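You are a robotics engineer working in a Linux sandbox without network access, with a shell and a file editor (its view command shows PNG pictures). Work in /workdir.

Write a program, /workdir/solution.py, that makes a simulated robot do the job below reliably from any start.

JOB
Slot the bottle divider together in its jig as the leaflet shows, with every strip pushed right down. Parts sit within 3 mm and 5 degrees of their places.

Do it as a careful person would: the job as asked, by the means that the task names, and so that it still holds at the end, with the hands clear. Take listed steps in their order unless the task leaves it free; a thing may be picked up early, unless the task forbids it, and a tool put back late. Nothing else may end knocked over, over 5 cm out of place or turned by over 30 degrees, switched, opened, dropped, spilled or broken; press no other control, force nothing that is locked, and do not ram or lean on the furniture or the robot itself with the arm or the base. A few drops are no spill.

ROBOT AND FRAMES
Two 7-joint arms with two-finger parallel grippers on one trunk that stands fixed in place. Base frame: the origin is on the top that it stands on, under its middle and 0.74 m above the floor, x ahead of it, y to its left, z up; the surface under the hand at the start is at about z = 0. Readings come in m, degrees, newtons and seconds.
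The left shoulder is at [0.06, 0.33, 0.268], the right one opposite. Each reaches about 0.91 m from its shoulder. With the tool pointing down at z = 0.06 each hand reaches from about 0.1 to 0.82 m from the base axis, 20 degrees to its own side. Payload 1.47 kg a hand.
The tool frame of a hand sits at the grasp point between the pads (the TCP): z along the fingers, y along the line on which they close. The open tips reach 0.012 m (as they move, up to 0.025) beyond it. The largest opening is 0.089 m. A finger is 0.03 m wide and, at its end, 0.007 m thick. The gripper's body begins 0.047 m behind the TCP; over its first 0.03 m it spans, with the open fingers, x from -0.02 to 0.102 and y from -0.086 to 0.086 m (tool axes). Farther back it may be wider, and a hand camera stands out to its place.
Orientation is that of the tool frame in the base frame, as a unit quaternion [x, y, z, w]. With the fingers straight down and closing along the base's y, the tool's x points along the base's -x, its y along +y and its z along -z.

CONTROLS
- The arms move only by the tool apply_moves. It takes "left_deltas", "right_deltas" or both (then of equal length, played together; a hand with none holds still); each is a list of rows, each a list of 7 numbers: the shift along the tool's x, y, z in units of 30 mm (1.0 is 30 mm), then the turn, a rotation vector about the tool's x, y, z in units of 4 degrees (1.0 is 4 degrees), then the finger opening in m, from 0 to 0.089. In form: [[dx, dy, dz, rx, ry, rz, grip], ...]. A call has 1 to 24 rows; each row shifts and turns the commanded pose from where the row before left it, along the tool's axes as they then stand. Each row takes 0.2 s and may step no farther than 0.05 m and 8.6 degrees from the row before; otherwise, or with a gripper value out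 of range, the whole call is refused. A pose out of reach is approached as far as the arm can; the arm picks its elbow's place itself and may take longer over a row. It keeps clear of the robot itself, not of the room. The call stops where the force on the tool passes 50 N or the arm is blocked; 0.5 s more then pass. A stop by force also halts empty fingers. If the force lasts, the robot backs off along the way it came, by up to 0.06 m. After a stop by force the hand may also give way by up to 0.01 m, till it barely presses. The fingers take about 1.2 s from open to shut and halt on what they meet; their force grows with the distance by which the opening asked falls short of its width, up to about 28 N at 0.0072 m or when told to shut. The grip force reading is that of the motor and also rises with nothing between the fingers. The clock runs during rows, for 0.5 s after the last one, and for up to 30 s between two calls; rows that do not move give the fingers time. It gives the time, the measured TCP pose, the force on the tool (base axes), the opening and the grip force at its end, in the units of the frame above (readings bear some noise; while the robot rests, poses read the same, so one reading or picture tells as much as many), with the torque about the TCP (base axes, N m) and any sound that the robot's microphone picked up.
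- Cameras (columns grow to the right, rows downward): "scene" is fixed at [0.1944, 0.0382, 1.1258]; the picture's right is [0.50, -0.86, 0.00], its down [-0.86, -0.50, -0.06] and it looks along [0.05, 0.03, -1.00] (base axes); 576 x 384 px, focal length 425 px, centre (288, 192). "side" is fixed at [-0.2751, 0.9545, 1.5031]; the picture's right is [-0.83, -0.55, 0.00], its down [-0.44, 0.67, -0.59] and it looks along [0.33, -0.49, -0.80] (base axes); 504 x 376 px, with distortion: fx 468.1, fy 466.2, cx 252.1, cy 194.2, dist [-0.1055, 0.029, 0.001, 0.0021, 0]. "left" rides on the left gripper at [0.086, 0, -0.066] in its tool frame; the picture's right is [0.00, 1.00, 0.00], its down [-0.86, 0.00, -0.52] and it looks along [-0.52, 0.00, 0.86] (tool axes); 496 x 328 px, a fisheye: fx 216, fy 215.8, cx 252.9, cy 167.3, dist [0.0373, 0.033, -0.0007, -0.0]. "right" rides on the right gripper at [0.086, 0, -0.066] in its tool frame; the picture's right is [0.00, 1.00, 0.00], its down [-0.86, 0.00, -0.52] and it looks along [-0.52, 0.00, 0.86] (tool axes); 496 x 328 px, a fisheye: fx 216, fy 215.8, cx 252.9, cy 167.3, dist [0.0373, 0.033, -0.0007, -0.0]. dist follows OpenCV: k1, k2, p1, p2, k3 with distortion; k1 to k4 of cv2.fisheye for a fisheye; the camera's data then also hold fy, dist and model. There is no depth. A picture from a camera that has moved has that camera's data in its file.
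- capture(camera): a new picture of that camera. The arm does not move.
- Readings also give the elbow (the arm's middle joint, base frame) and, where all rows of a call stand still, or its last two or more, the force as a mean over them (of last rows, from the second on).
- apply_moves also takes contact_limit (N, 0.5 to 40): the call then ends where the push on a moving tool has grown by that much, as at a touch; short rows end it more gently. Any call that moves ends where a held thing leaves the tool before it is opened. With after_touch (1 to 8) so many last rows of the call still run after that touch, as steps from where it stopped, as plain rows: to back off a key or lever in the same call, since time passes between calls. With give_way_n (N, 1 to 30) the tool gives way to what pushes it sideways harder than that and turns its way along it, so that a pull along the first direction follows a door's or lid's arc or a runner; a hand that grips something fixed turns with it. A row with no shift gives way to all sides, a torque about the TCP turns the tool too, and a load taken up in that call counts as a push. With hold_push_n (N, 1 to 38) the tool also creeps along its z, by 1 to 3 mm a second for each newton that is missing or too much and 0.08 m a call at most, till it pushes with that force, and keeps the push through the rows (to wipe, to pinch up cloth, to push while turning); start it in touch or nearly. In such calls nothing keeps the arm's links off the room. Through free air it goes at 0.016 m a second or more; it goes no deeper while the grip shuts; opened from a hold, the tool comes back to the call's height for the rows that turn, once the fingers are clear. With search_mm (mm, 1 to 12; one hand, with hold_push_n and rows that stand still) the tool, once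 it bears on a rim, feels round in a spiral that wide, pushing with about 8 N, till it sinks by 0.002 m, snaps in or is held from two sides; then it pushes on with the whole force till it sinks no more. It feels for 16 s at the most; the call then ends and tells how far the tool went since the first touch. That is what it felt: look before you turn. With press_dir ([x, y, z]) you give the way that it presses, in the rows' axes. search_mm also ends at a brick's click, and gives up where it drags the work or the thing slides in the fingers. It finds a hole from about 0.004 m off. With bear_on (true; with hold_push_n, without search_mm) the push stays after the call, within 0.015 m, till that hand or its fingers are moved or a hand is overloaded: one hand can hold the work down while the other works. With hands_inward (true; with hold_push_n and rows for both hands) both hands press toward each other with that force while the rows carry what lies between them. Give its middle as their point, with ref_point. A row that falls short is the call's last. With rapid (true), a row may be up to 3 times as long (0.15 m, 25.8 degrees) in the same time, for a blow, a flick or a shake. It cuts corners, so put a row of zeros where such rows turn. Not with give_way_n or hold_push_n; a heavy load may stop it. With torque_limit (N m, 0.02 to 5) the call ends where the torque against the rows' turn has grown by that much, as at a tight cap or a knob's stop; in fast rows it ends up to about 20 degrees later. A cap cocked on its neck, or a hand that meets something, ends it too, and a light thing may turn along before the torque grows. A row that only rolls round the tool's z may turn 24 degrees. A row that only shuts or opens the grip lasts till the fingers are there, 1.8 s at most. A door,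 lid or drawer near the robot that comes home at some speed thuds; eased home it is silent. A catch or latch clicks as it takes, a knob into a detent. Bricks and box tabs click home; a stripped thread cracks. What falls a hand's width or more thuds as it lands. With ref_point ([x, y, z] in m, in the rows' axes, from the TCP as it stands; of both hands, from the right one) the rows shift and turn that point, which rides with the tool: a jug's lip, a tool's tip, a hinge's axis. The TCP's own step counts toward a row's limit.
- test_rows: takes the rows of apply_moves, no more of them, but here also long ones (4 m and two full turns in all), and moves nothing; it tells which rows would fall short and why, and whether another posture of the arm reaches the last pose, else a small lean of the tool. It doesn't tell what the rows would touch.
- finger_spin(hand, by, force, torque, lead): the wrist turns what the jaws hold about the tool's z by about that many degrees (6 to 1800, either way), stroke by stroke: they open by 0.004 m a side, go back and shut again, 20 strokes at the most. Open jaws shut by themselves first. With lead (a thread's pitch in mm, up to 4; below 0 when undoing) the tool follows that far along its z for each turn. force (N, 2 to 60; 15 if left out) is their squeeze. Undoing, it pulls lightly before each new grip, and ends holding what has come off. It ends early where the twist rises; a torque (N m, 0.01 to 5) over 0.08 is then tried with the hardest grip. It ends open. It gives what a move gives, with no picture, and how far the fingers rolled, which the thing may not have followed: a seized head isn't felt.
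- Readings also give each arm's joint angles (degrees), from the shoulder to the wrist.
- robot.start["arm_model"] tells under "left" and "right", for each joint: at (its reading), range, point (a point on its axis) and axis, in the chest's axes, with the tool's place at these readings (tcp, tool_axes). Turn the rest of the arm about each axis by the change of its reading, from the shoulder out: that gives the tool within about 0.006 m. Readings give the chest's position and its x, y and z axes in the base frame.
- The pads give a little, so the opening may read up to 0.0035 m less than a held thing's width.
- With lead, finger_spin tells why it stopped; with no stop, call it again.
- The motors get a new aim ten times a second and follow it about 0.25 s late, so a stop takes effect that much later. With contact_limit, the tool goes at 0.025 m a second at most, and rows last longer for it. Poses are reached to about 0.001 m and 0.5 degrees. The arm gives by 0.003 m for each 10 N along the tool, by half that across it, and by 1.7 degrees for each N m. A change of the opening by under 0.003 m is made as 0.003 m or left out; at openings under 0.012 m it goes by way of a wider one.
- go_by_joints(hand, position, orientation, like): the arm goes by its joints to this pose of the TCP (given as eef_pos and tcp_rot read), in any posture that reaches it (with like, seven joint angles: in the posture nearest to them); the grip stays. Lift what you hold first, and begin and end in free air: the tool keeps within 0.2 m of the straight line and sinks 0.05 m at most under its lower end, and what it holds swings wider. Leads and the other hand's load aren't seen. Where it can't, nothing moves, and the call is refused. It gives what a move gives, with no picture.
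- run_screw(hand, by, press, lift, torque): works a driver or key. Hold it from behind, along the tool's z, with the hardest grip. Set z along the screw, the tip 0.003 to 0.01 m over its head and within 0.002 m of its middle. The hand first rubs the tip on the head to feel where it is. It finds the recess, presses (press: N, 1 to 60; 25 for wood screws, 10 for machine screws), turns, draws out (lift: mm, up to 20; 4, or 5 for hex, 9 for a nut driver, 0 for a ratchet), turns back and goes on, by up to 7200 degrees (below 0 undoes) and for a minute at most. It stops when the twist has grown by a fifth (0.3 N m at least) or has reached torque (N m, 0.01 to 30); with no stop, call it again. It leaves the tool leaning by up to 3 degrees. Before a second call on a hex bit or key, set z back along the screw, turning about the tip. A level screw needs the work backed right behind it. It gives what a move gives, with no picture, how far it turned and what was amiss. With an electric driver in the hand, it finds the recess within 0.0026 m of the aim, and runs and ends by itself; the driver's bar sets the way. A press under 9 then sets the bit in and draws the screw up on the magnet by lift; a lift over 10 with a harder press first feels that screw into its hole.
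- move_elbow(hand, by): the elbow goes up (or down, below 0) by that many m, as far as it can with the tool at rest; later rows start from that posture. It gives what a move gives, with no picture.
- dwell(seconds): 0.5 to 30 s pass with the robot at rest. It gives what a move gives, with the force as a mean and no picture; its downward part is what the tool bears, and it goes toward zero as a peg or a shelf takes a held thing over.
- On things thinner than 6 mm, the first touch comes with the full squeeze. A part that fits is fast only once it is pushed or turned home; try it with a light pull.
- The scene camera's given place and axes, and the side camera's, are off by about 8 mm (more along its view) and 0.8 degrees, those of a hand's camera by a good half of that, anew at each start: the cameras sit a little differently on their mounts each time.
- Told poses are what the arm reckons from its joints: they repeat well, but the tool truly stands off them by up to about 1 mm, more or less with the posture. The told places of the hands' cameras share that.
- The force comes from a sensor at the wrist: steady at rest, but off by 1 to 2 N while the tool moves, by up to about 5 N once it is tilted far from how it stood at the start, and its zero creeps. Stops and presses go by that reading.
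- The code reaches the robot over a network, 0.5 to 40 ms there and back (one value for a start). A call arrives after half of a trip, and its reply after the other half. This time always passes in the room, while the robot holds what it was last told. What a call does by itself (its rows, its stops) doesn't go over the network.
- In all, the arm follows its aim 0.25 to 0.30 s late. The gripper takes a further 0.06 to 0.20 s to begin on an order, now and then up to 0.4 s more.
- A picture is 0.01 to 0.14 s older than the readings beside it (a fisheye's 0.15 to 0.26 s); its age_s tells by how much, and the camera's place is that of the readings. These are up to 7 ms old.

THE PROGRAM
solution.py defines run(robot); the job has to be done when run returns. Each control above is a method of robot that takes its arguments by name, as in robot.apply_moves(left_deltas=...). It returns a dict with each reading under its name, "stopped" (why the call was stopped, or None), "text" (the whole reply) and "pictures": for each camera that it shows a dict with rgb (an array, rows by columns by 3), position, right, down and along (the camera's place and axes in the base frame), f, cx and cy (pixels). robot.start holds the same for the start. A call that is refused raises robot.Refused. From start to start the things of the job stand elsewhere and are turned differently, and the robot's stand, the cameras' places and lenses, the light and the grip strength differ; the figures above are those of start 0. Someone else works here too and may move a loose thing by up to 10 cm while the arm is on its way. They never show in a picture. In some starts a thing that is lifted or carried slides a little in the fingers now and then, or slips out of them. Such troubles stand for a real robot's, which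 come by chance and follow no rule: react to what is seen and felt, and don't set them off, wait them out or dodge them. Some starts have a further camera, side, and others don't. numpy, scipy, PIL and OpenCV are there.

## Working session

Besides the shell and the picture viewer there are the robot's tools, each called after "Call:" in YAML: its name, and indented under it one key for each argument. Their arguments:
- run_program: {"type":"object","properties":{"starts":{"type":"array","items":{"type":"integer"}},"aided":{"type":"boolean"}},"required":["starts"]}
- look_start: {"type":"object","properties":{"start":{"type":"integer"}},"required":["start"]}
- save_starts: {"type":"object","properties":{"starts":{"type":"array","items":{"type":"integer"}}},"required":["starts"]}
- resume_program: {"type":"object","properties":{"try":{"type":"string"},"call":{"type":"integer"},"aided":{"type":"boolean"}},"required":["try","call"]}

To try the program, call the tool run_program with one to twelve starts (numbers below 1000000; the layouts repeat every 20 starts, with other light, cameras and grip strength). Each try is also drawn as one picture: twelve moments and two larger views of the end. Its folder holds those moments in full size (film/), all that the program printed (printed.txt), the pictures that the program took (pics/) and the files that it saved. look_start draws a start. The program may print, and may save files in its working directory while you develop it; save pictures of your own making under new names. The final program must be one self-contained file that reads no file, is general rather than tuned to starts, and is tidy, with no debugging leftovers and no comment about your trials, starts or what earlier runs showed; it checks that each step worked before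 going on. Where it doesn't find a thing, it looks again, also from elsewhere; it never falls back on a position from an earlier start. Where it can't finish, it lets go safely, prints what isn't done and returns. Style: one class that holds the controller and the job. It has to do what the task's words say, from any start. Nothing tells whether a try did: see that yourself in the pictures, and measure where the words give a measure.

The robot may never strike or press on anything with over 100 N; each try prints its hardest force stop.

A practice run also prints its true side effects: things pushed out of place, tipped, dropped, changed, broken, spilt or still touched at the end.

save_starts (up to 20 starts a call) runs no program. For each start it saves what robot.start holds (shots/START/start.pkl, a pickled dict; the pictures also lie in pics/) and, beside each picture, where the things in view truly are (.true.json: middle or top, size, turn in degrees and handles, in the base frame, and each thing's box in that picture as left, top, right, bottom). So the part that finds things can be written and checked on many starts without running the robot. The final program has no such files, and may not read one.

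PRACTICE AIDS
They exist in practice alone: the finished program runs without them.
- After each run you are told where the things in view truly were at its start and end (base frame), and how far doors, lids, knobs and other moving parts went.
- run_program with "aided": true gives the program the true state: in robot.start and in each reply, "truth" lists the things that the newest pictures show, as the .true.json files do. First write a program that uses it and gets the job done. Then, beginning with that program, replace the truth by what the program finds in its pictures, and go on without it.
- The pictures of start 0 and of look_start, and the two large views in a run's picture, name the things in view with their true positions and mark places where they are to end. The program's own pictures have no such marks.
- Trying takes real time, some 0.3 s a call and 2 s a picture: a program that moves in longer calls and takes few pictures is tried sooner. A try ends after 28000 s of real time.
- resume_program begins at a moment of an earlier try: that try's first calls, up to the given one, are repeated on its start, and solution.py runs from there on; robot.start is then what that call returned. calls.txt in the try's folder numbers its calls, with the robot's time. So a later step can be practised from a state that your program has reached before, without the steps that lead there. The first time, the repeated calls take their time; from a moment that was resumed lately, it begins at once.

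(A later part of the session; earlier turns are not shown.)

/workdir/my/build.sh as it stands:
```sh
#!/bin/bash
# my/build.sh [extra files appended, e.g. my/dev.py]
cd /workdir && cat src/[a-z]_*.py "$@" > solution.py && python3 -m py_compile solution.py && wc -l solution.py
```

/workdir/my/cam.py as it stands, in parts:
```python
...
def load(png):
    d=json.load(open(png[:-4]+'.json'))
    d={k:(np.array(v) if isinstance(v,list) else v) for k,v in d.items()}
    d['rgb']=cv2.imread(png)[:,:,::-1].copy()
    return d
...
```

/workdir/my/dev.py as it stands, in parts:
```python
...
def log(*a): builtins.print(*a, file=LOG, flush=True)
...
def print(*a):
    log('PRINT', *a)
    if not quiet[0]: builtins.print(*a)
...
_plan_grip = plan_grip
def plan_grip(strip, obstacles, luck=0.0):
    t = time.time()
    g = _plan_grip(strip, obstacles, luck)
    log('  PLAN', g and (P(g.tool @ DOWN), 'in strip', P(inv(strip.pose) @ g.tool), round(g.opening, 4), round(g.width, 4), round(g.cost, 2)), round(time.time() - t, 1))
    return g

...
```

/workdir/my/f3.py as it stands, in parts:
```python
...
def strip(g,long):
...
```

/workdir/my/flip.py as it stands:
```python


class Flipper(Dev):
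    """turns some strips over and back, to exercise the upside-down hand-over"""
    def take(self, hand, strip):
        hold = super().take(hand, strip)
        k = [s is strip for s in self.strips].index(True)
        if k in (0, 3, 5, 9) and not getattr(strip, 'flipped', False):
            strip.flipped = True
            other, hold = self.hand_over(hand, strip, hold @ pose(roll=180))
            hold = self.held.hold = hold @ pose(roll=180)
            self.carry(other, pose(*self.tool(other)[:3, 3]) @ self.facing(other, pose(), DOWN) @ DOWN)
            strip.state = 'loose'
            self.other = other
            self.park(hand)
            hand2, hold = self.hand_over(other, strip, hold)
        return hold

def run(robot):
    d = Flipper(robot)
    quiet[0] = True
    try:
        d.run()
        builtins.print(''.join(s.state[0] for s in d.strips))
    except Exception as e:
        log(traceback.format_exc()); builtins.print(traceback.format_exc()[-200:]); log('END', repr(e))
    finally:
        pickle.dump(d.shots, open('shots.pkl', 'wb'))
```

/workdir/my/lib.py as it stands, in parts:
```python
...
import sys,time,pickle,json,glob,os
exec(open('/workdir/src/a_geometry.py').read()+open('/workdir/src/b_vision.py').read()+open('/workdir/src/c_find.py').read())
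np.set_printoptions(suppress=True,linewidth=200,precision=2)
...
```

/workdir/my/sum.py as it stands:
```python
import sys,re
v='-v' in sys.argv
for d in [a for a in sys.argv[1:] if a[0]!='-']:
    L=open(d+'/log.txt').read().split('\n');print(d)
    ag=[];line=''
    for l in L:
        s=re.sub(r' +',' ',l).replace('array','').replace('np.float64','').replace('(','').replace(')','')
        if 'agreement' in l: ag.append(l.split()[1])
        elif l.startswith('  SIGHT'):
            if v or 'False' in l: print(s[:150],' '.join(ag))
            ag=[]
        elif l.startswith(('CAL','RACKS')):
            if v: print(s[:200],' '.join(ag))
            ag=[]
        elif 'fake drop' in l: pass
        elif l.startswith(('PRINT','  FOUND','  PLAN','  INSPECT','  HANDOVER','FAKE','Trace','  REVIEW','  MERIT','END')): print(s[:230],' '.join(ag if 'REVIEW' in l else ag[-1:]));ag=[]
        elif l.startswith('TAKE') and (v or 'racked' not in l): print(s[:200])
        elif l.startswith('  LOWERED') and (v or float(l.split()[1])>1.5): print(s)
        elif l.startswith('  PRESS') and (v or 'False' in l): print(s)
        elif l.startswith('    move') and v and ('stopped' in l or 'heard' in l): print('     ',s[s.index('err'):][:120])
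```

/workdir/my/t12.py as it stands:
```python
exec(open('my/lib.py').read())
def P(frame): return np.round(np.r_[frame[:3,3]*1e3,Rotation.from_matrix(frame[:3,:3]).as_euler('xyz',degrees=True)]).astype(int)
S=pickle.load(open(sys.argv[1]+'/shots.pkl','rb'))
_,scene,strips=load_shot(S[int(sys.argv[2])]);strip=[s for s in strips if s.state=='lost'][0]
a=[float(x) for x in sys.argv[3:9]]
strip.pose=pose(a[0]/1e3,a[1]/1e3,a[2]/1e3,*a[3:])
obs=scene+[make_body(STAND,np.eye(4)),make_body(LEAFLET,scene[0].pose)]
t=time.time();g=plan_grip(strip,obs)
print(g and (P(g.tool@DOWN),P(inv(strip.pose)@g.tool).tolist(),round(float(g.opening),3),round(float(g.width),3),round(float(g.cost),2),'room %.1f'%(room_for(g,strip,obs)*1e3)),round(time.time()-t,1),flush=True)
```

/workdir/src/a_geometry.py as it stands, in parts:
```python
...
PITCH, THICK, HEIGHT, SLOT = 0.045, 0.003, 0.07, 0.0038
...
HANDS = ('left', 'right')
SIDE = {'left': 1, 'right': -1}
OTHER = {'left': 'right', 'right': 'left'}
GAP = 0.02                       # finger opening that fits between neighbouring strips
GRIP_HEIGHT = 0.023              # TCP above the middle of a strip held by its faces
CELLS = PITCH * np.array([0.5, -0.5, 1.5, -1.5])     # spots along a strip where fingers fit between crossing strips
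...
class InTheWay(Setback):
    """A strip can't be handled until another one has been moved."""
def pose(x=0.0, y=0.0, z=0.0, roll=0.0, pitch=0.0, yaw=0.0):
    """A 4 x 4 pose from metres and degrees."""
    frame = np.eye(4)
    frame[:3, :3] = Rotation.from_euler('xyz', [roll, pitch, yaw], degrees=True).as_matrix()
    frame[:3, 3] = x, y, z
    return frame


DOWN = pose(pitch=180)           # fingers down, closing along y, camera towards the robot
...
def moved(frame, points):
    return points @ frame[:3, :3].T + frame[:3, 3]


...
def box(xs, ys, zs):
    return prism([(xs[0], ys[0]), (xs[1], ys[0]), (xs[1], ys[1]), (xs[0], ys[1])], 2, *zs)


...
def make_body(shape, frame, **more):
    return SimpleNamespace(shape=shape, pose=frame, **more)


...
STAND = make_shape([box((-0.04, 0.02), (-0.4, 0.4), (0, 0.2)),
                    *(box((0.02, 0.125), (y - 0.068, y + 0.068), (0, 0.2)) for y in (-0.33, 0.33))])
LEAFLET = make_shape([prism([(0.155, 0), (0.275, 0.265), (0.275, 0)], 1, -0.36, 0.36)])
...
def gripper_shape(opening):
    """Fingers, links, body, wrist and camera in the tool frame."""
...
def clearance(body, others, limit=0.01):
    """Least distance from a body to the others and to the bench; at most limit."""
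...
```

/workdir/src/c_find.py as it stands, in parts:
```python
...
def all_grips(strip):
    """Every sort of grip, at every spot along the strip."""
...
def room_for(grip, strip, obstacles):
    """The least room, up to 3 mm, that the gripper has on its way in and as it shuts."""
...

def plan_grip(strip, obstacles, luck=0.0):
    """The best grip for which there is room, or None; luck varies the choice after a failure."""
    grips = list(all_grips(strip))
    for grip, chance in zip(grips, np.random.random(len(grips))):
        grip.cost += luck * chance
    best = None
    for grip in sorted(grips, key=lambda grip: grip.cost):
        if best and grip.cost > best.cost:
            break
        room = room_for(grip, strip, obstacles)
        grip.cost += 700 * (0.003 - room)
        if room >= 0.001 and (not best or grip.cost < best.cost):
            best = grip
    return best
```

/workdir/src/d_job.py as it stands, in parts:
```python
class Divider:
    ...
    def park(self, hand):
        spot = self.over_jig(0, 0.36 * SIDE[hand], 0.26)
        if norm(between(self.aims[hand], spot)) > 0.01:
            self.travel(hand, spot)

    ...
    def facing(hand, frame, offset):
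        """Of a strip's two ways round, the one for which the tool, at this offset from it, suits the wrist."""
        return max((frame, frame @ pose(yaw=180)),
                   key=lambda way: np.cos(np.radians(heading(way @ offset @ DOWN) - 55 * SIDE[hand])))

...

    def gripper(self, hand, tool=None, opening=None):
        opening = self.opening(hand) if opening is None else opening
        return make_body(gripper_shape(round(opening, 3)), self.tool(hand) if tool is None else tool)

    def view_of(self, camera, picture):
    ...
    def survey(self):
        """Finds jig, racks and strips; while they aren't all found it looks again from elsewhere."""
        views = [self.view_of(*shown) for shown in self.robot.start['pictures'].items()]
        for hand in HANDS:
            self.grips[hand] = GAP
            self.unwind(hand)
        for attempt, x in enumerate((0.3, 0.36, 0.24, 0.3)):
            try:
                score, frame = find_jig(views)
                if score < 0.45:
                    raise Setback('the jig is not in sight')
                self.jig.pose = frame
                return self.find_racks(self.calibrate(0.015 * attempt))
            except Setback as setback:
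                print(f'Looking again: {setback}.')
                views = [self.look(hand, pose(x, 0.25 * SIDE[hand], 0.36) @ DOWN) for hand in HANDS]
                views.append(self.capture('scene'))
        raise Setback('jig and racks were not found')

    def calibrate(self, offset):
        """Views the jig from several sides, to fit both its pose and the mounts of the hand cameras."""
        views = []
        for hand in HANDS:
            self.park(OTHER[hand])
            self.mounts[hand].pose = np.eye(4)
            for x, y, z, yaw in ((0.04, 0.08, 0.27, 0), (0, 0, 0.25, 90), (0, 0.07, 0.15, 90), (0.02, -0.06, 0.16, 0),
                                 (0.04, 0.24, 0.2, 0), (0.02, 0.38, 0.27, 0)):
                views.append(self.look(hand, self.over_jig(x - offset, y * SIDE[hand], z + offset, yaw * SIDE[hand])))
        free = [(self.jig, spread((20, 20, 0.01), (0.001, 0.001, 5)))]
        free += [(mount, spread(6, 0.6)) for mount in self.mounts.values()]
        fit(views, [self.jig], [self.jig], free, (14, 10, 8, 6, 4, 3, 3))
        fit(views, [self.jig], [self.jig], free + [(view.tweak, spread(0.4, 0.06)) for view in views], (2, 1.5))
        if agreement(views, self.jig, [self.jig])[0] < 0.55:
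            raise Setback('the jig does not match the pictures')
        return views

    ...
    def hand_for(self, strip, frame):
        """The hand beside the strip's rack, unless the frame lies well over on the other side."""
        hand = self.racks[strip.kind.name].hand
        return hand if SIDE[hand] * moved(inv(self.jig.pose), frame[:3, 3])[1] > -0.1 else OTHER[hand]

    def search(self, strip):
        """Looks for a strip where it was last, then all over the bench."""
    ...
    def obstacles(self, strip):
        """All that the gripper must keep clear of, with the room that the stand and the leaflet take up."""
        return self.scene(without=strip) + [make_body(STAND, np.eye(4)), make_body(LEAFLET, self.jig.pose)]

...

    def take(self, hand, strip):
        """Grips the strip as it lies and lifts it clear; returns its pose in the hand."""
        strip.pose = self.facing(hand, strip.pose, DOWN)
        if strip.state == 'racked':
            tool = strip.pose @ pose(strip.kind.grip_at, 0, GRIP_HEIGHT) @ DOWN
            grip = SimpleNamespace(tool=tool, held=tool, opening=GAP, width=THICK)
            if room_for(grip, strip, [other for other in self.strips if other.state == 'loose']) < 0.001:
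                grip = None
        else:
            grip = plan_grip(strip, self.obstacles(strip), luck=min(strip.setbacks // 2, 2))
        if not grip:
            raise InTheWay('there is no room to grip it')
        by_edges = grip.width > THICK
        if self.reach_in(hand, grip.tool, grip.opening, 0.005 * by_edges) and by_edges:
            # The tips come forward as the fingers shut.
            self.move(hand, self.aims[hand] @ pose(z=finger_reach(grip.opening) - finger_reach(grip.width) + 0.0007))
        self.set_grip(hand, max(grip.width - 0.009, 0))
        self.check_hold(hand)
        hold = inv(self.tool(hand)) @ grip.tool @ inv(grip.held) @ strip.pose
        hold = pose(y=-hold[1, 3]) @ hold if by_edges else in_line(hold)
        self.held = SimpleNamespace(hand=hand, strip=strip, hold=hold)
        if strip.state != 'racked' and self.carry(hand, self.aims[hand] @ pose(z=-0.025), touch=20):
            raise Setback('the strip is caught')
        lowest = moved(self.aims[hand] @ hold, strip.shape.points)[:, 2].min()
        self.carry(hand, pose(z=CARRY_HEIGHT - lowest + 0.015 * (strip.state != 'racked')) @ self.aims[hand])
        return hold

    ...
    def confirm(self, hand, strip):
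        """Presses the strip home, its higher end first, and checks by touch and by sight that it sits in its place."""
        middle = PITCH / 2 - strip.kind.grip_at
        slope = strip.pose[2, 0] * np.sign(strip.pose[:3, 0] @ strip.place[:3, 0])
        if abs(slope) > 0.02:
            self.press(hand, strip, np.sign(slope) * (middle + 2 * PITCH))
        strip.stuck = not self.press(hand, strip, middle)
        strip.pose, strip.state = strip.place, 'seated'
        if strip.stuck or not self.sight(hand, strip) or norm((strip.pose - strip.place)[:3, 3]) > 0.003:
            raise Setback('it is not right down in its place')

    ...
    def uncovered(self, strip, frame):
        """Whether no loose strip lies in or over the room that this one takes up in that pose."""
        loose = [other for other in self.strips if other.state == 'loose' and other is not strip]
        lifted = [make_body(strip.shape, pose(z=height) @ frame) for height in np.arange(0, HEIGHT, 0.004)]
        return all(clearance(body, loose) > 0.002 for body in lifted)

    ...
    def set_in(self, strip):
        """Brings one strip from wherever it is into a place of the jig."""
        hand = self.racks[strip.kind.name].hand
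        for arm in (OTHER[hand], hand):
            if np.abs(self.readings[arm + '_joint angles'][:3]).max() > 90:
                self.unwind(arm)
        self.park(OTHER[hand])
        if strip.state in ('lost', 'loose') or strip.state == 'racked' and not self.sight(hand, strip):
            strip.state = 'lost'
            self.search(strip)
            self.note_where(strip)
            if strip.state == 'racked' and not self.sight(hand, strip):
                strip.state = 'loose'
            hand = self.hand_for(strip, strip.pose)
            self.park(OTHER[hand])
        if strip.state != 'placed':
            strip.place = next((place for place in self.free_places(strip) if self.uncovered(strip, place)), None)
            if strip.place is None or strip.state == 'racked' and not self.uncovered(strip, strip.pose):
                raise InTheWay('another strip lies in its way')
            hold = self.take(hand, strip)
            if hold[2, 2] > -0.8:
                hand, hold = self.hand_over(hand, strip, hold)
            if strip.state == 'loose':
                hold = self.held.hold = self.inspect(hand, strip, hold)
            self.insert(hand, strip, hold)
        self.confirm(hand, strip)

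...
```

```bash
cd /workdir; python3 my/sum.py runs/019_start46 runs/019_start47 | grep -v -E "MERIT|REVIEW" | cut -c1-175; for r in 40 41 43 48; do echo == $r $(grep -c "FAKE DROP" runs/019_start$r/log.txt); grep PRINT runs/019_start$r/log.txt | grep -v "fake drop" | cut -c1-140; done
```

```text
runs/019_start46
 LOWERED 13.4
FAKE DROP long 4 12 call 83 
 FOUND [ 302.22 169.81 67.78 -53.33 11.39 -110.78] truth [301., 170., 67.], 69.0, 54 107 0.92
TAKE left long 2 loose [ 302.22 169.81 67.78 -53.33 11.39 -110.78] truth [301., 170., 67.], 69.0, 54
 PLAN [337.93, 215.83, 95.1 , 31.33, -11.39, 69.22], 'in strip', [ 60. , 2.47, 23.11, -158. , 0. , -180. ], 0.03, 0.003, 2.46 7.0 
 INSPECT [ 60.14 0. 26.84 180. 0.23 180. ] -> [ 59.42 0. 19.59 180. -3.49 180. ] pose [301.24 19.38 197.63 0.12 3.6 0.35] truth [300., 19., 197.], 1.0, 4 0.86
 LOWERED 9.8
FAKE DROP long 6 12 call 162 
 FOUND [ 233.36 160.11 44.01 -92.34 9.6 -105.92] truth [233., 161., 44.], 74.0, 93 134 0.95
TAKE left long 3 loose [ 233.36 160.11 44.01 -92.34 9.6 -105.92] truth [233., 161., 44.], 74.0, 93
 PLAN [255.61, 236.85, 66.33, 2.34, -9.6 , 74.08], 'in strip', [ 82.5 , 8.69, 0. , -90. , 0. , 180. ], 0.081, 0.07, 3.78 0.9 
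 HANDOVER left [ 82.03 0. 2.71 -90.07 0.03 -179.95] 
 INSPECT [-22.83 0. 21.89 180. 0.03 180. ] -> [-23.5 0. 22.97 180. 0.41 180. ] pose [301.38 19.55 188.42 0. -0.87 -0.11] truth [300., 20., 189.], 0.0, 1 0.88
 LOWERED 15.1
FAKE DROP long 6 12 call 250 
 FOUND [250.86 203.89 71.72 -58.47 13.48 80.22] truth [250., 204., 72.], 80.0, 59 123 0.91
TAKE left long 4 loose [250.86 203.89 71.72 -58.47 13.48 80.22] truth [250., 204., 72.], 80.0, 59
 PLAN [214.97, 109.62, 109.17, -47.47, 13.48, 80.22], 'in strip', [-105. , -1.26, 23.47, 169. , 0. , 180. ], 0.02, 0.003, 2.97 7.1 
PRINT Setback with a long strip: the left arm fell short of its target. 
 FOUND [250.98 204.02 71.67 58.29 -13.47 -99.79] truth [250., 204., 72.], 80.0, 59 28 0.91
TAKE left long 4 loose [250.98 204.02 71.67 58.29 -13.47 -99.79] truth [250., 204., 72.], 80.0, 59
 PLAN [214.9 , 141.01, 108.82, -36.29, 13.47, 80.21], 'in strip', [-75. , -4.15, 31.78, 158. , 0. , 180. ], 0.02, 0.003, 3.35 8.6 
PRINT Setback with a long strip: the left arm fell short of its target. 
 FOUND [250.8 204. 71.72 58.61 -13.27 -99.65] truth [250., 204., 72.], 80.0, 59 54 0.90
TAKE left long 4 loose [250.8 204. 71.72 58.61 -13.27 -99.65] truth [250., 204., 72.], 80.0, 59
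 PLAN [215.09, 109.5 , 108.77, -47.61, 13.27, 80.35], 'in strip', [-105. , -1.26, 23.47, 169. , 0. , 180. ], 0.02, 0.003, 3.39 13.2 
PRINT Setback with a long strip: the left arm fell short of its target. 
 FOUND [251.03 203.95 71.85 -58.43 13.44 80.25] truth [250., 204., 72.], 80.0, 59 43 0.92
TAKE left long 4 loose [251.03 203.95 71.85 -58.43 13.44 80.25] truth [250., 204., 72.], 80.0, 59
 PLAN [211.36, 150.01, 111.68, -36.43, 13.44, 80.25], 'in strip', [-67.5 , -5.46, 38.52, 158. , 0. , 180. ], 0.02, 0.003, 3.26 2.4 
PRINT Setback with a long strip: the left arm fell short of its target. 
 FOUND [250.98 204.08 71.62 -58.28 13.44 80.22] truth [250., 204., 72.], 80.0, 59 21 0.92
TAKE left long 4 loose [250.98 204.08 71.62 -58.28 13.44 80.22] truth [250., 204., 72.], 80.0, 59
 PLAN [216.11, 109.82, 109.89, -36.28, 13.44, 80.22], 'in strip', [-105. , -2.47, 23.11, 158. , 0. , -180. ], 0.03, 0.003, 3.44 4.6 
PRINT Setback with a long strip: the left arm fell short of its target. 
 FOUND [251.02 204.07 71.5 58.19 -13.42 -99.8 ] truth [250., 204., 72.], 80.0, 59 29 0.91
TAKE left long 4 loose [251.02 204.07 71.5 58.19 -13.42 -99.8 ] truth [250., 204., 72.], 80.0, 59
 PLAN [211.41, 150.17, 111.44, -36.19, 13.42, 80.2 ], 'in strip', [-67.5 , -5.46, 38.52, 158. , 0. , 180. ], 0.02, 0.003, 3.3 3.7 
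PRINT Setback with a long strip: the left arm fell short of its target. 
 FOUND [250.99 204.02 71.48 58.23 -13.46 -99.82] truth [250., 204., 72.], 80.0, 59 33 0.91
TAKE left long 4 loose [250.99 204.02 71.48 58.23 -13.46 -99.82] truth [250., 204., 72.], 80.0, 59
 PLAN [213.86, 102.58, 110.72, -47.23, 13.46, 80.18], 'in strip', [-112.5 , -1.26, 23.47, 169. , 0. , 180. ], 0.02, 0.003, 3.14 2.5 
PRINT Setback with a long strip: the left arm fell short of its target. 
 FOUND [251.11 203.78 71.76 57.87 -13.48 -99.78] truth [250., 204., 72.], 80.0, 59 20 0.91
TAKE left long 4 loose [251.11 203.78 71.76 57.87 -13.48 -99.78] truth [250., 204., 72.], 80.0, 59
 PLAN [212.9 , 95.15, 112.9 , -46.87, 13.48, 80.22], 'in strip', [-120. , -1.26, 23.47, 169. , 0. , 180. ], 0.02, 0.003, 3.28 2.1 
PRINT Setback with a long strip: the left arm fell short of its target. 
PRINT Not finished: a long strip could not be put in. 1 long and 7 short strips are not in their places. 
runs/019_start47
FAKE DROP long 5 12 call 40 
 FOUND [346.49 11.07 35.68 102.38 -4.81 44.43] truth [347., 11., 35.], 44.0, 103 41 0.94
TAKE left long 0 loose [346.49 11.07 35.68 102.38 -4.81 44.43] truth [347., 11., 35.], 44.0, 103
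 PLAN [347.28, 9.25, 44.13, 12.38, -4.81, 44.43], 'in strip', [ 0. , 8.69, 0. , -90. , -0. , -180. ], 0.081, 0.07, 2.71 0.2 
 HANDOVER left [ 0.49 0. 4.59 -89.74 -0.16 179.95] 
 INSPECT [ 68.04 0. 23.26 180. 0.12 180. ] -> [ 67.42 0. 22.25 180. -0.14 180. ] pose [301.08 -81.7 190.46 -0.34 0.15 0.23] truth [301., -82., 189.], 0.0, 1 0.93
FAKE DROP long 10 12 call 112 
 FOUND [330.02 -50.76 33.56 89.35 -6.43 89.94] truth [330., -51., 33.], 90.0, 90 37 0.96
TAKE left long 1 loose [330.02 -50.76 33.56 89.35 -6.43 89.94] truth [330., -51., 33.], 90.0, 90
 PLAN None 29.7 
PRINT Setback with a long strip: there is no room to grip it. 
FAKE DROP long 2 12 call 143 
 FOUND [322.12 153.94 56.26 23.43 -6.34 14.97] truth [322., 154., 56.], 15.0, 24 145 0.85
TAKE left long 2 loose [322.12 153.94 56.26 23.43 -6.34 14.97] truth [322., 154., 56.], 15.0, 24
 PLAN [322.24, 144.26, 77.77, 23.43, -6.34, 14.97], 'in strip', [ 0. , 0. , 23.59, 180. , 0. , 180. ], 0.02, 0.003, 0.11 0.1 
 INSPECT [ 0.68 0. 23.65 180. 0.03 180. ] -> [ 0.87 0. 23.64 180. 0.18 180. ] pose [300.03 -80.55 189.86 0.11 -0.18 -0. ] truth [300., -80., 190.], 0.0, 0 0.93
 FOUND [330.13 -50.88 33.97 89.71 -6.44 89.93] truth [330., -51., 33.], 90.0, 90 33 0.95
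TAKE left long 1 loose [330.13 -50.88 33.97 89.71 -6.44 89.93] truth [330., -51., 33.], 90.0, 90
 PLAN None 32.0 
PRINT Setback with a long strip: there is no room to grip it. 
 FOUND [329.98 -50.72 33.79 89.61 -6.4 89.95] truth [330., -51., 33.], 90.0, 90 47 0.96
TAKE left long 1 loose [329.98 -50.72 33.79 89.61 -6.4 89.95] truth [330., -51., 33.], 90.0, 90
 PLAN None 24.9 
PRINT Setback with a long strip: there is no room to grip it. 
FAKE DROP long 6 12 call 269 
 FOUND [186.52 38.66 41.37 90.06 -8.89 87.94] truth [187., 39., 41.], 88.0, 90 134 0.97
TAKE left long 4 loose [186.52 38.66 41.37 90.06 -8.89 87.94] truth [187., 39., 41.], 88.0, 90
 PLAN [189.67, 126.18, 63.85, 0.06, -8.89, 87.94], 'in strip', [ 90. , 8.69, 0. , -90. , 0. , 180. ], 0.081, 0.07, 3.85 3.0 
 HANDOVER left [ 90.35 0. 3.2 -89.77 -0.2 179.96] 
 INSPECT [ 22.53 0. 22.8 180. 0.02 180. ] -> [ 21.76 0. 21.18 180. 0.05 180. ] pose [300.69 -79.97 191.96 0.11 0.06 -0.23] truth [301., -80., 191.], 0.0, 0 0.92
 FOUND [329.87 -50.71 33.57 89.38 -6.43 89.95] truth [330., -51., 33.], 90.0, 90 26 0.96
TAKE left long 1 loose [329.87 -50.71 33.57 89.38 -6.43 89.95] truth [330., -51., 33.], 90.0, 90
 PLAN None 25.7 
PRINT Setback with a long strip: there is no room to grip it. 
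 FOUND [330.4 -50.82 33.46 89.82 -6.41 89.95] truth [330., -51., 33.], 90.0, 90 34 0.96
TAKE left long 1 loose [330.4 -50.82 33.46 89.82 -6.41 89.95] truth [330., -51., 33.], 90.0, 90
 PLAN None 22.6 
PRINT Setback with a long strip: there is no room to grip it. 
 FOUND [329.96 -50.79 33.75 89.55 -6.4 89.95] truth [330., -51., 33.], 90.0, 90 35 0.95
TAKE left long 1 loose [329.96 -50.79 33.75 89.55 -6.4 89.95] truth [330., -51., 33.], 90.0, 90
 PLAN None 15.0 
PRINT Setback with a long strip: there is no room to grip it. 
 FOUND [330.33 -50.91 33.83 90.45 -6.39 89.96] truth [330., -51., 33.], 90.0, 90 29 0.96
TAKE left long 1 loose [330.33 -50.91 33.83 90.45 -6.39 89.96] truth [330., -51., 33.], 90.0, 90
 PLAN None 14.6 
PRINT Setback with a long strip: there is no room to grip it. 
 FOUND [330.12 -50.79 33.96 90.56 -6.44 89.98] truth [330., -51., 33.], 90.0, 90 29 0.96
TAKE left long 1 loose [330.12 -50.79 33.96 90.56 -6.44 89.98] truth [330., -51., 33.], 90.0, 90
 PLAN None 21.2 
PRINT Setback with a long strip: there is no room to grip it. 
PRINT Not finished: a long strip could not be put in. 1 long and 7 short strips are not in their places. 
== 40 8
PRINT Setback with a long strip: stopped in row 6 (left hand): the held thing left the tool.
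PRINT Setback with a long strip: the left arm fell short of its target.
PRINT Setback with a short strip: stopped in row 3 (right hand): the held thing left the tool.
PRINT The divider is together, with every strip right down.
== 41 4
PRINT The divider is together, with every strip right down.
== 43 8
PRINT The divider is together, with every strip right down.
== 48 6
PRINT Setback with a long strip: the strip is not in the fingers.
PRINT Setback with a long strip: the strip is not in the fingers.
PRINT Setback with a long strip: stopped in row 8 (left hand): the held thing left the tool.
PRINT The divider is together, with every strip right down.
```

```bash
cd /workdir && grep -n "fell short" -B 3 runs/019_start46/log.txt | grep -E "move" | head -8 | sed 's/  */ /g' | cut -c1-230; echo; grep -n "fell short" -B 4 runs/019_start40/log.txt | sed 's/  */ /g' | cut -c1-230; echo; grep -n "not in the fingers" -B 7 runs/019_start48/log.txt | sed 's/  */ /g' | cut -c1-200
```

```text
448- move l [176.5 125.05 175. -47.47 13.48 80.22] err [ 44.6 10.65 16.8 -15.49 8.75 28.54] F [0.1, -0.1, -0.8] T [-0.04, -0.03, 0.0] J [113, -116, -40, 181, -75, 102, -24] op 0.0199 t 582.0 
480- move l [184.57 156.72 175. -36.29 13.47 80.21] err [28.83 -3.92 11.5 -8.83 3.77 20.07] F [0.0, -0.3, -0.1] T [0.01, 0.01, 0.01] J [108, -115, -37, 181, -66, 102, -18] op 0.0199 t 629.4 
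512- move l [176.47 124.7 175. -47.61 13.27 80.35] err [ 42.13 4.3 15.8 -15.04 9. 27.74] F [-0.5, -0.4, -0.8] T [-0.01, -0.1, 0.05] J [117, -116, -41, 181, -77, 105, -21] op 0.0199 t 680.0 
544- move l [180.91 165.68 175. -36.43 13.44 80.25] err [32.69 -7.18 12.4 -9.73 4.68 22.63] F [-0.4, -0.7, -0.4] T [0.05, -0.05, 0.05] J [103, -116, -36, 181, -64, 100, -24] op 0.0199 t 727.3 
576- move l [185.79 125.5 175. -36.28 13.44 80.22] err [-0.49 0.5 0.6 -0.2 -0.14 0.06] F [-0.2, -0.3, -0.5] T [-0.01, -0.05, 0.02] J [144, -109, -38, 181, -78, 121, 32] op 0.0301 t 771.2 
577- move l [185.79 125.5 153.01 -36.28 13.44 80.22] err [-0.19 -0.5 18.09 -0.2 -0.14 0.06] F [-0.3, -0.4, -0.7] T [-0.01, -0.06, 0.03] J [152, -116, -41, 181, -83, 131, 33] op 0.0301 t 771.9 
609- move l [181.16 165.85 175. -36.19 13.42 80.2 ] err [32.54 -6.05 12.9 -9.95 4.88 22.25] F [-0.1, -0.4, -0.7] T [-0.02, -0.04, 0.02] J [103, -116, -36, 181, -63, 100, -25] op 0.0199 t 814.6 
641- move l [175.56 118.03 175. -47.23 13.46 80.18] err [ 38.74 5.97 14.5 -13.85 7.62 25.43] F [-0.3, -0.3, -0.8] T [-0.02, -0.08, 0.04] J [123, -116, -41, 181, -79, 108, -14] op 0.0199 t 857.0 

392-TAKE left long 2 loose [ 287.09 229.32 65.57 -66.55 13.06 -117.8 ] truth (array([288., 229., 65.]), 62.0, 67)
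393- PLAN (array([300.23, 261.65, 81.81, -23.45, -13.06, 62.2 ]), 'in strip', array([ 37.5 , 8.69, 0. , -90. , 0. , 180. ]), np.float64(0.081), np.float64(0.07), np.float64(3.45)) 8.2
394- move l [275.55 261.77 175. -23.45 -13.06 62.2 ] err [0.25 0.23 0.5 0.23 0.22 0. ] F [1.1, 0.2, -0.2] T [0.0, 0.16, -0.04] J [63, -100, -32, 181, -56, 86, -58] op 0.0803 t 527.0 
395- move l [275.55 261.77 130.96 -23.45 -13.06 62.2 ] err [ 0.15 -0.57 28.74 -0.07 -0.24 -0.13] F [0.1, 0.0, 0.0] T [0.02, 0.04, -0.03] J [82, -115, -44, 181, -71, 109, -48] op 0.0803 t 527.9 
396:PRINT Setback with a long strip: the left arm fell short of its target.

109-TAKE left long 0 loose [ 408.39 35.76 15.03 86.86 0.22 -131.47] truth (array([408., 36., 15.]), 49.0, 88)
110- PLAN (array([414.01, 40.72, 32.05, 3.14, -0.22, 48.53]), 'in strip', array([ 7.5 , -17.02, 0. , 90. , 0. , 180. ]), np.float64(0.077), np.float64(0.07), np.float64(4.85)) 12.1
111- move l [416.13 38.57 145. 3.14 -0.22 48.53] err [ 0.47 0.03 0.7 0.1 -0.02 -0.03] F [-0.2, -0.2, -0.5] T [0.03, -0.01, 0.0] J [61, 7, -22, 123, 3, 54, -94] op 0.0763 t 167.7 
112- move l [416.13 38.57 86.97 3.14 -0.22 48.53] err [-1.03 -0.07 0.33 0.1 -0.01 -0.13] F [-0.2, -0.5, -0.4] T [0.08, -0.02, 0.01] J [64, 13, -25, 127, 8, 45, -97] op 0.0763 t 169.3 
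113- move l [413.82 40.91 27.06 3.14 -0.22 48.53] err [ 1.08 -1.61 2.44 0.77 0.16 -0.13] F [0.4, -0.8, 4.4] T [-0.1, -0.17, -0.01] J [61, 20, -22, 128, 13, 35, -101] op 0.0772 t 173.1 6 
114- grip l 0.061 -> 0.0627 6.4 F [1.5, -1.8, 11.2] 
115- move l [414.78 39.93 52.02 3.14 -0.22 48.53] err [ -1.28 0.37 -13.32 -0.15 0.25 -0.02] F [-0.4, 0.1, -0.3] T [0.0, -0.05, -0.01] J [61, 19, -22, 128, 12, 38, -100] op 0.0607 t 175.9 20 stopped in
116:PRINT Setback with a long strip: the strip is not in the fingers.
--
148- PLAN (array([414.7 , 51.2 , 29.07, 0.88, -0.28, 44.31]), 'in strip', array([ 15. , -15.69, 0. , 90. , -0. , 180. ]), np.float64(0.081), np.float64(0.07), np.float64(4.77)) 2.8
149- move l [415.09 50.4 145. 0.88 -0.28 44.31] err [ 0.21 -0.9 0.3 -0.01 0.05 -0.21] F [-0.3, -0.5, -0.1] T [0.07, -0.04, -0.01] J [61, 4, -23, 127, 1, 50, -98] op 0.0807 t 225.1 
150- move l [415.09 50.4 84.06 0.88 -0.28 44.31] err [ 0.61 -0.1 0.14 -0.01 0.05 -0.21] F [-0.2, -0.2, -0.3] T [0.03, -0.02, 0.01] J [64, 11, -26, 130, 7, 40, -102] op 0.0807 t 226.8 
151- move l [414.66 51.27 24.07 0.88 -0.28 44.31] err [ 0.84 -0.57 3.13 0.46 0.11 0.26] F [-0.3, 0.3, 1.6] T [0.0, -0.02, 0.02] J [60, 19, -21, 132, 13, 31, -107] op 0.0812 t 230.9 6 stopped in row 16
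152- move l [414.71 51.18 29.9 0.88 -0.28 44.31] err [-0.11 -0.28 -0.4 -0.05 0.15 0.27] F [0.1, -0.2, -0.4] T [0.04, 0.02, 0.01] J [60, 19, -22, 132, 12, 32, -107] op 0.0807 t 231.8 
153- grip l 0.061 -> 0.0625 3.9 F [-1.2, 0.1, 10.4] 
154- move l [414.89 50.82 54.89 0.88 -0.28 44.31] err [ 0.11 -0.22 -11.39 -0.05 0.15 0.27] F [-0.2, -0.3, -0.1] T [0.04, -0.02, 0.01] J [61, 17, -22, 132, 11, 34, -105] op 0.0607 t 234.5 20 stopped in
155:PRINT Setback with a long strip: the strip is not in the fingers.
```

View /workdir/runs/019_start46/film.png

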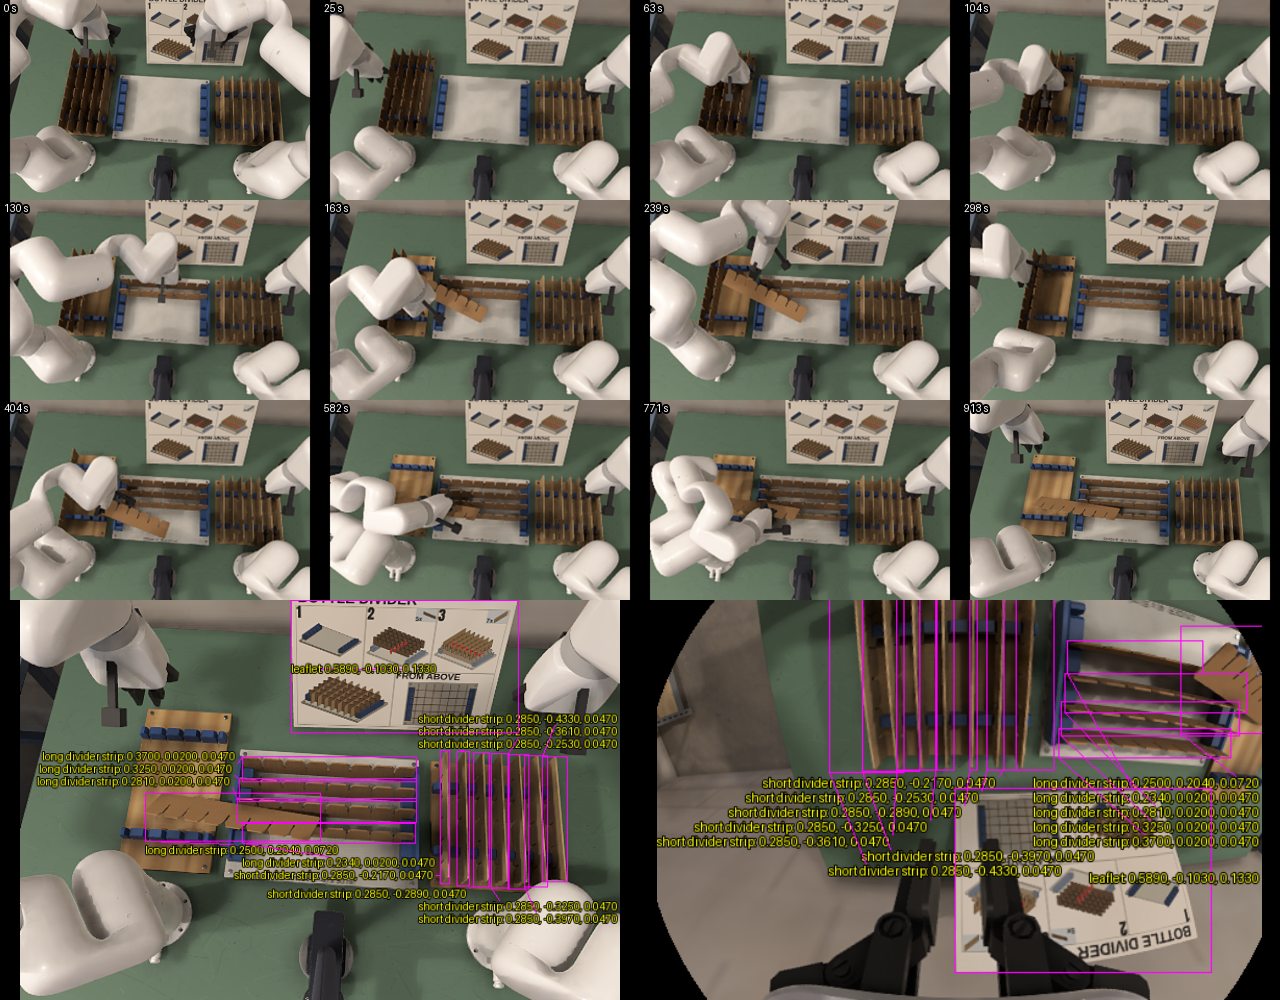

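```bash
cd /workdir && python3 - <<'E'
exec(open('my/lib.py').read())
import re
d=pickle.load(open('/workdir/shots/0/start.pkl','rb'));m=d['arm_model']['left']
T=np.eye(4);T[:3,:3]=np.array(m['tool_axes']).T;T[:3,3]=m['tcp']
print(np.round(moved(inv(T),np.array(m['point'])),3)); print(np.round(np.array(m['point']),3))
rows=[]
for f in glob.glob('runs/01[789]*/log.txt'):
    for l in open(f):
        if l.startswith('    move'):
            h=l.split()[1]
            a,b=[np.array(x.split(),float) for x in re.findall(r'\[([^\],]*)\]',l)[:2]]
            J=[int(x) for x in re.search(r'J \[(.*?)\]',l).group(1).split(',')]
            if norm(b[:3])>5 or norm(b[3:])>2: 
                if 'stopped' in l or norm(b[:3])<15: continue
                bad=1
            else: bad=0
            t=pose(*a[:3]/1e3,*a[3:])@DOWN
            sh=np.array([.06,.33 if h=='l' else -.33,.268])
            rows.append([bad,J[3],J[1]]+[norm(moved(t,np.array([0,0,-dd]))-sh) for dd in (.2,.25,.3)]+[norm((moved(t,np.array([0,0,-.25]))-sh)[:2])])
rows=np.array(rows)
g=rows[rows[:,0]==0];print(len(g),g.min(0),g.max(0))
print(g[np.argsort(g[:,4])[:12]])
print(rows[rows[:,0]==1])
E
```

```text
[[ 0.3   0.04  0.08]
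 [ 0.3   0.04  0.08]
 [ 0.4   0.23 -0.13]
 [ 0.35  0.22 -0.16]
 [ 0.06  0.04 -0.25]
 [ 0.06  0.04 -0.25]
 [ 0.   -0.   -0.15]]
[[ 0.06  0.33  0.  ]
 [ 0.06  0.33  0.  ]
 [-0.03  0.52  0.21]
 [ 0.01  0.5   0.24]
 [ 0.3   0.33  0.33]
 [ 0.3   0.33  0.33]
 [ 0.36  0.28  0.23]]
4271 [   0.     64.   -110.      0.16    0.17    0.19    0.08] [  0.   181.    78.     0.65   0.67   0.7    0.61]
[[   0.    181.   -109.      0.16    0.17    0.19    0.13]
 [   0.    181.   -100.      0.17    0.18    0.2     0.12]
 [   0.    175.   -104.      0.17    0.19    0.22    0.1 ]
 [   0.    174.    -96.      0.17    0.19    0.22    0.13]
 [   0.    175.   -106.      0.18    0.2     0.23    0.1 ]
 [   0.    175.   -108.      0.18    0.2     0.23    0.09]
 [   0.    175.   -108.      0.18    0.2     0.23    0.09]
 [   0.    174.   -106.      0.17    0.2     0.23    0.1 ]
 [   0.    174.   -108.      0.18    0.2     0.24    0.08]
 [   0.    174.   -109.      0.18    0.2     0.24    0.08]
 [   0.    174.   -109.      0.18    0.2     0.24    0.08]
 [   0.    175.   -107.      0.23    0.22    0.23    0.22]]
[[   1.    181.   -115.      0.15    0.15    0.17    0.12]
 [   1.    164.    -72.      0.23    0.26    0.31    0.16]
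 [   1.    163.    -71.      0.23    0.27    0.31    0.16]
 [   1.    181.   -116.      0.16    0.16    0.18    0.15]
 [   1.    181.   -115.      0.13    0.15    0.17    0.1 ]
 [   1.    181.   -116.      0.16    0.16    0.19    0.15]
 [   1.    181.   -116.      0.13    0.14    0.17    0.09]
 [   1.    181.   -116.      0.15    0.16    0.17    0.13]
 [   1.    181.   -116.      0.13    0.14    0.17    0.09]
 [   1.    181.   -116.      0.16    0.17    0.19    0.15]
 [   1.    181.   -116.      0.17    0.18    0.2     0.16]
 [   1.    162.     20.      0.31    0.33    0.36    0.3 ]]
```

```bash
cd /workdir && export OMP_NUM_THREADS=1 && python3 - <<'E'
p='src/a_geometry.py';s=open(p).read()
s=s.replace("""OTHER = {'left': 'right', 'right': 'left'}
""","""OTHER = {'left': 'right', 'right': 'left'}
SHOULDER = {hand: np.array([0.06, 0.33 * SIDE[hand], 0.268]) for hand in HANDS}
""")
s=s.replace("""*(box((0.02, 0.125), (y - 0.068, y + 0.068), (0, 0.2)) for y in (-0.33, 0.33))])""","""*(box((0.02, x + 0.065), (y - 0.068, y + 0.068), (0, 0.2)) for x, y, _ in SHOULDER.values())])""")
open(p,'w').write(s)
p='src/c_find.py';s=open(p).read()
s=s.replace('''def plan_grip(strip, obstacles, luck=0.0):
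    """The best grip for which there is room, or None; luck varies the choice after a failure."""
    grips = list(all_grips(strip))
''','''def within_reach(hand, tool):
    """Whether the wrist is neither too near the shoulder nor too far from it."""
    return 0.21 < norm(moved(tool, np.array([0, 0, -0.25])) - SHOULDER[hand]) < 0.68


def plan_grip(hand, strip, obstacles, luck):
    """The best grip for which the hand has room and reach, or None; luck varies the choice after a failure."""
    grips = [grip for grip in all_grips(strip) if within_reach(hand, grip.tool)]
''')
open(p,'w').write(s)
p='src/d_job.py';s=open(p).read()
a=s.index("    def take(self, hand, strip):");b=s.index("        by_edges = grip.width > THICK")
s=s[:a]+'''    def choose_grip(self, strip):
        """A hand that can take the strip as it lies, and its grip."""
        first = self.hand_for(strip, strip.pose)
        for hand in (first, OTHER[first]):
            strip.pose = self.facing(hand, strip.pose, DOWN)
            tool = strip.pose @ pose(strip.kind.grip_at, 0, GRIP_HEIGHT) @ DOWN
            grip = SimpleNamespace(tool=tool, held=tool, opening=GAP, width=THICK)
            if strip.state != 'racked' or room_for(grip, strip, self.loose(without=strip)) < 0.001:
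                grip = plan_grip(hand, strip, self.obstacles(strip), luck=min(strip.setbacks // 2, 2))
            if grip:
                return hand, grip
        raise InTheWay('there is no room to grip it')

    def take(self, hand, strip, grip):
        """Grips the strip and lifts it clear; returns its pose in the hand."""
        self.park(OTHER[hand])
'''+s[b:]
s=s.replace("""            hand = self.hand_for(strip, strip.pose)
            self.park(OTHER[hand])
        if strip.state != 'placed':""","""        if strip.state != 'placed':""")
s=s.replace("""            hold = self.take(hand, strip)
""","""            hand, grip = self.choose_grip(strip)
            hold = self.take(hand, strip, grip)
""")
s=s.replace("""        loose = [other for other in self.strips if other.state == 'loose' and other is not strip]
        lifted =""","""        lifted =""").replace("clearance(body, loose) > 0.002","clearance(body, self.loose(without=strip)) > 0.002")
s=s.replace("""    def gripper(self, hand, tool=None, opening=None):
        opening = self.opening(hand) if opening is None else opening
        return make_body(gripper_shape(round(opening, 3)), self.tool(hand) if tool is None else tool)
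""","""    def loose(self, without):
        return [strip for strip in self.strips if strip.state == 'loose' and strip is not without]

    def gripper(self, hand):
        return make_body(gripper_shape(round(self.opening(hand), 3)), self.tool(hand))
""")
s=s.replace("""        middle = PITCH / 2 - strip.kind.grip_at
""","""        self.park(OTHER[hand])
        middle = PITCH / 2 - strip.kind.grip_at
""")
open(p,'w').write(s)
for p in ('my/dev.py','my/drop2.py','my/flip.py'):
    s=open(p).read()
    s=s.replace("def take(self, hand, strip):","def take(self, hand, strip, grip):").replace("super().take(hand, strip)","super().take(hand, strip, grip)")
    s=s.replace("def plan_grip(strip, obstacles, luck=0.0):","def plan_grip(hand, strip, obstacles, luck):").replace("_plan_grip(strip, obstacles, luck)","_plan_grip(hand, strip, obstacles, luck)").replace("log('  PLAN',","log('  PLAN', hand,")
    open(p,'w').write(s)
s=open('my/t12.py').read()
s=s.replace("t=time.time();g=plan_grip(strip,obs)\nprint(","for hand in HANDS:\n  t=time.time();g=plan_grip(hand,strip,obs,0)\n  print(hand,")
open('my/t12.py','w').write(s)
E
grep -n "self.gripper(" src/d_job.py; python3 my/t12.py runs/019_start46 -1 250.86 203.89 71.72 -58.47 13.48 80.22; sed -n '/def set_in/,/def unfinished/p' src/d_job.py
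```

```text
110:            return make_view(picture, self.mounts[camera], self.gripper(camera))
238:            scene, expected = [strip, self.gripper(hand)], self.tool(hand) @ hold
left (array([262, 241,  70,  32,  13,  80]), [37, -9, 0, 90, 0, 180], 0.081, 0.07, 3.59, 'room 3.0') 0.2
right (array([215, 110, 109, -47,  13,  80]), [-105, -1, 23, 169, 0, 180], 0.02, 0.003, 2.96, 'room 3.0') 4.4
    def set_in(self, strip):
        """Brings one strip from wherever it is into a place of the jig."""
        hand = self.racks[strip.kind.name].hand
        for arm in (OTHER[hand], hand):
            if np.abs(self.readings[arm + '_joint angles'][:3]).max() > 90:
                self.unwind(arm)
        self.park(OTHER[hand])
        if strip.state in ('lost', 'loose') or strip.state == 'racked' and not self.sight(hand, strip):
            strip.state = 'lost'
            self.search(strip)
            self.note_where(strip)
            if strip.state == 'racked' and not self.sight(hand, strip):
                strip.state = 'loose'
        if strip.state != 'placed':
            strip.place = next((place for place in self.free_places(strip) if self.uncovered(strip, place)), None)
            if strip.place is None or strip.state == 'racked' and not self.uncovered(strip, strip.pose):
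                raise InTheWay('another strip lies in its way')
            hand, grip = self.choose_grip(strip)
            hold = self.take(hand, strip, grip)
            if hold[2, 2] > -0.8:
                hand, hold = self.hand_over(hand, strip, hold)
            if strip.state == 'loose':
                hold = self.held.hold = self.inspect(hand, strip, hold)
            self.insert(hand, strip, hold)
        self.confirm(hand, strip)

    def unfinished(self):
```

```bash
cd /workdir && cat > my/leaf.py <<'E'
import pickle,sys,numpy as np
for d in sys.argv[1:]:
    S=pickle.load(open(d+'/shots.pkl','rb'));last=None;lk=None
    for k,s in enumerate(S):
        for t in s['readings'].get('truth',[]):
            if 'leaflet' in t['name']:
                c=(tuple(t['centre']),t['yaw'],t['tilt'])
                if last and c!=last: print(d,'shot',lk,'->',k,s['readings']['time'],last,c)
                last=c;lk=k
E
python3 my/leaf.py runs/01[2-9]_* 2>&1 | cut -c1-200
```

```text
runs/019_start40 shot 18 -> 19 157.5 ((0.571, 0.028, 0.133), -93.0, 0) ((0.572, 0.027, 0.133), -93.0, 0)
runs/019_start47 shot 18 -> 19 153.0 ((0.542, -0.122, 0.133), -90.0, 0) ((0.541, -0.126, 0.133), -89.0, 0)
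```

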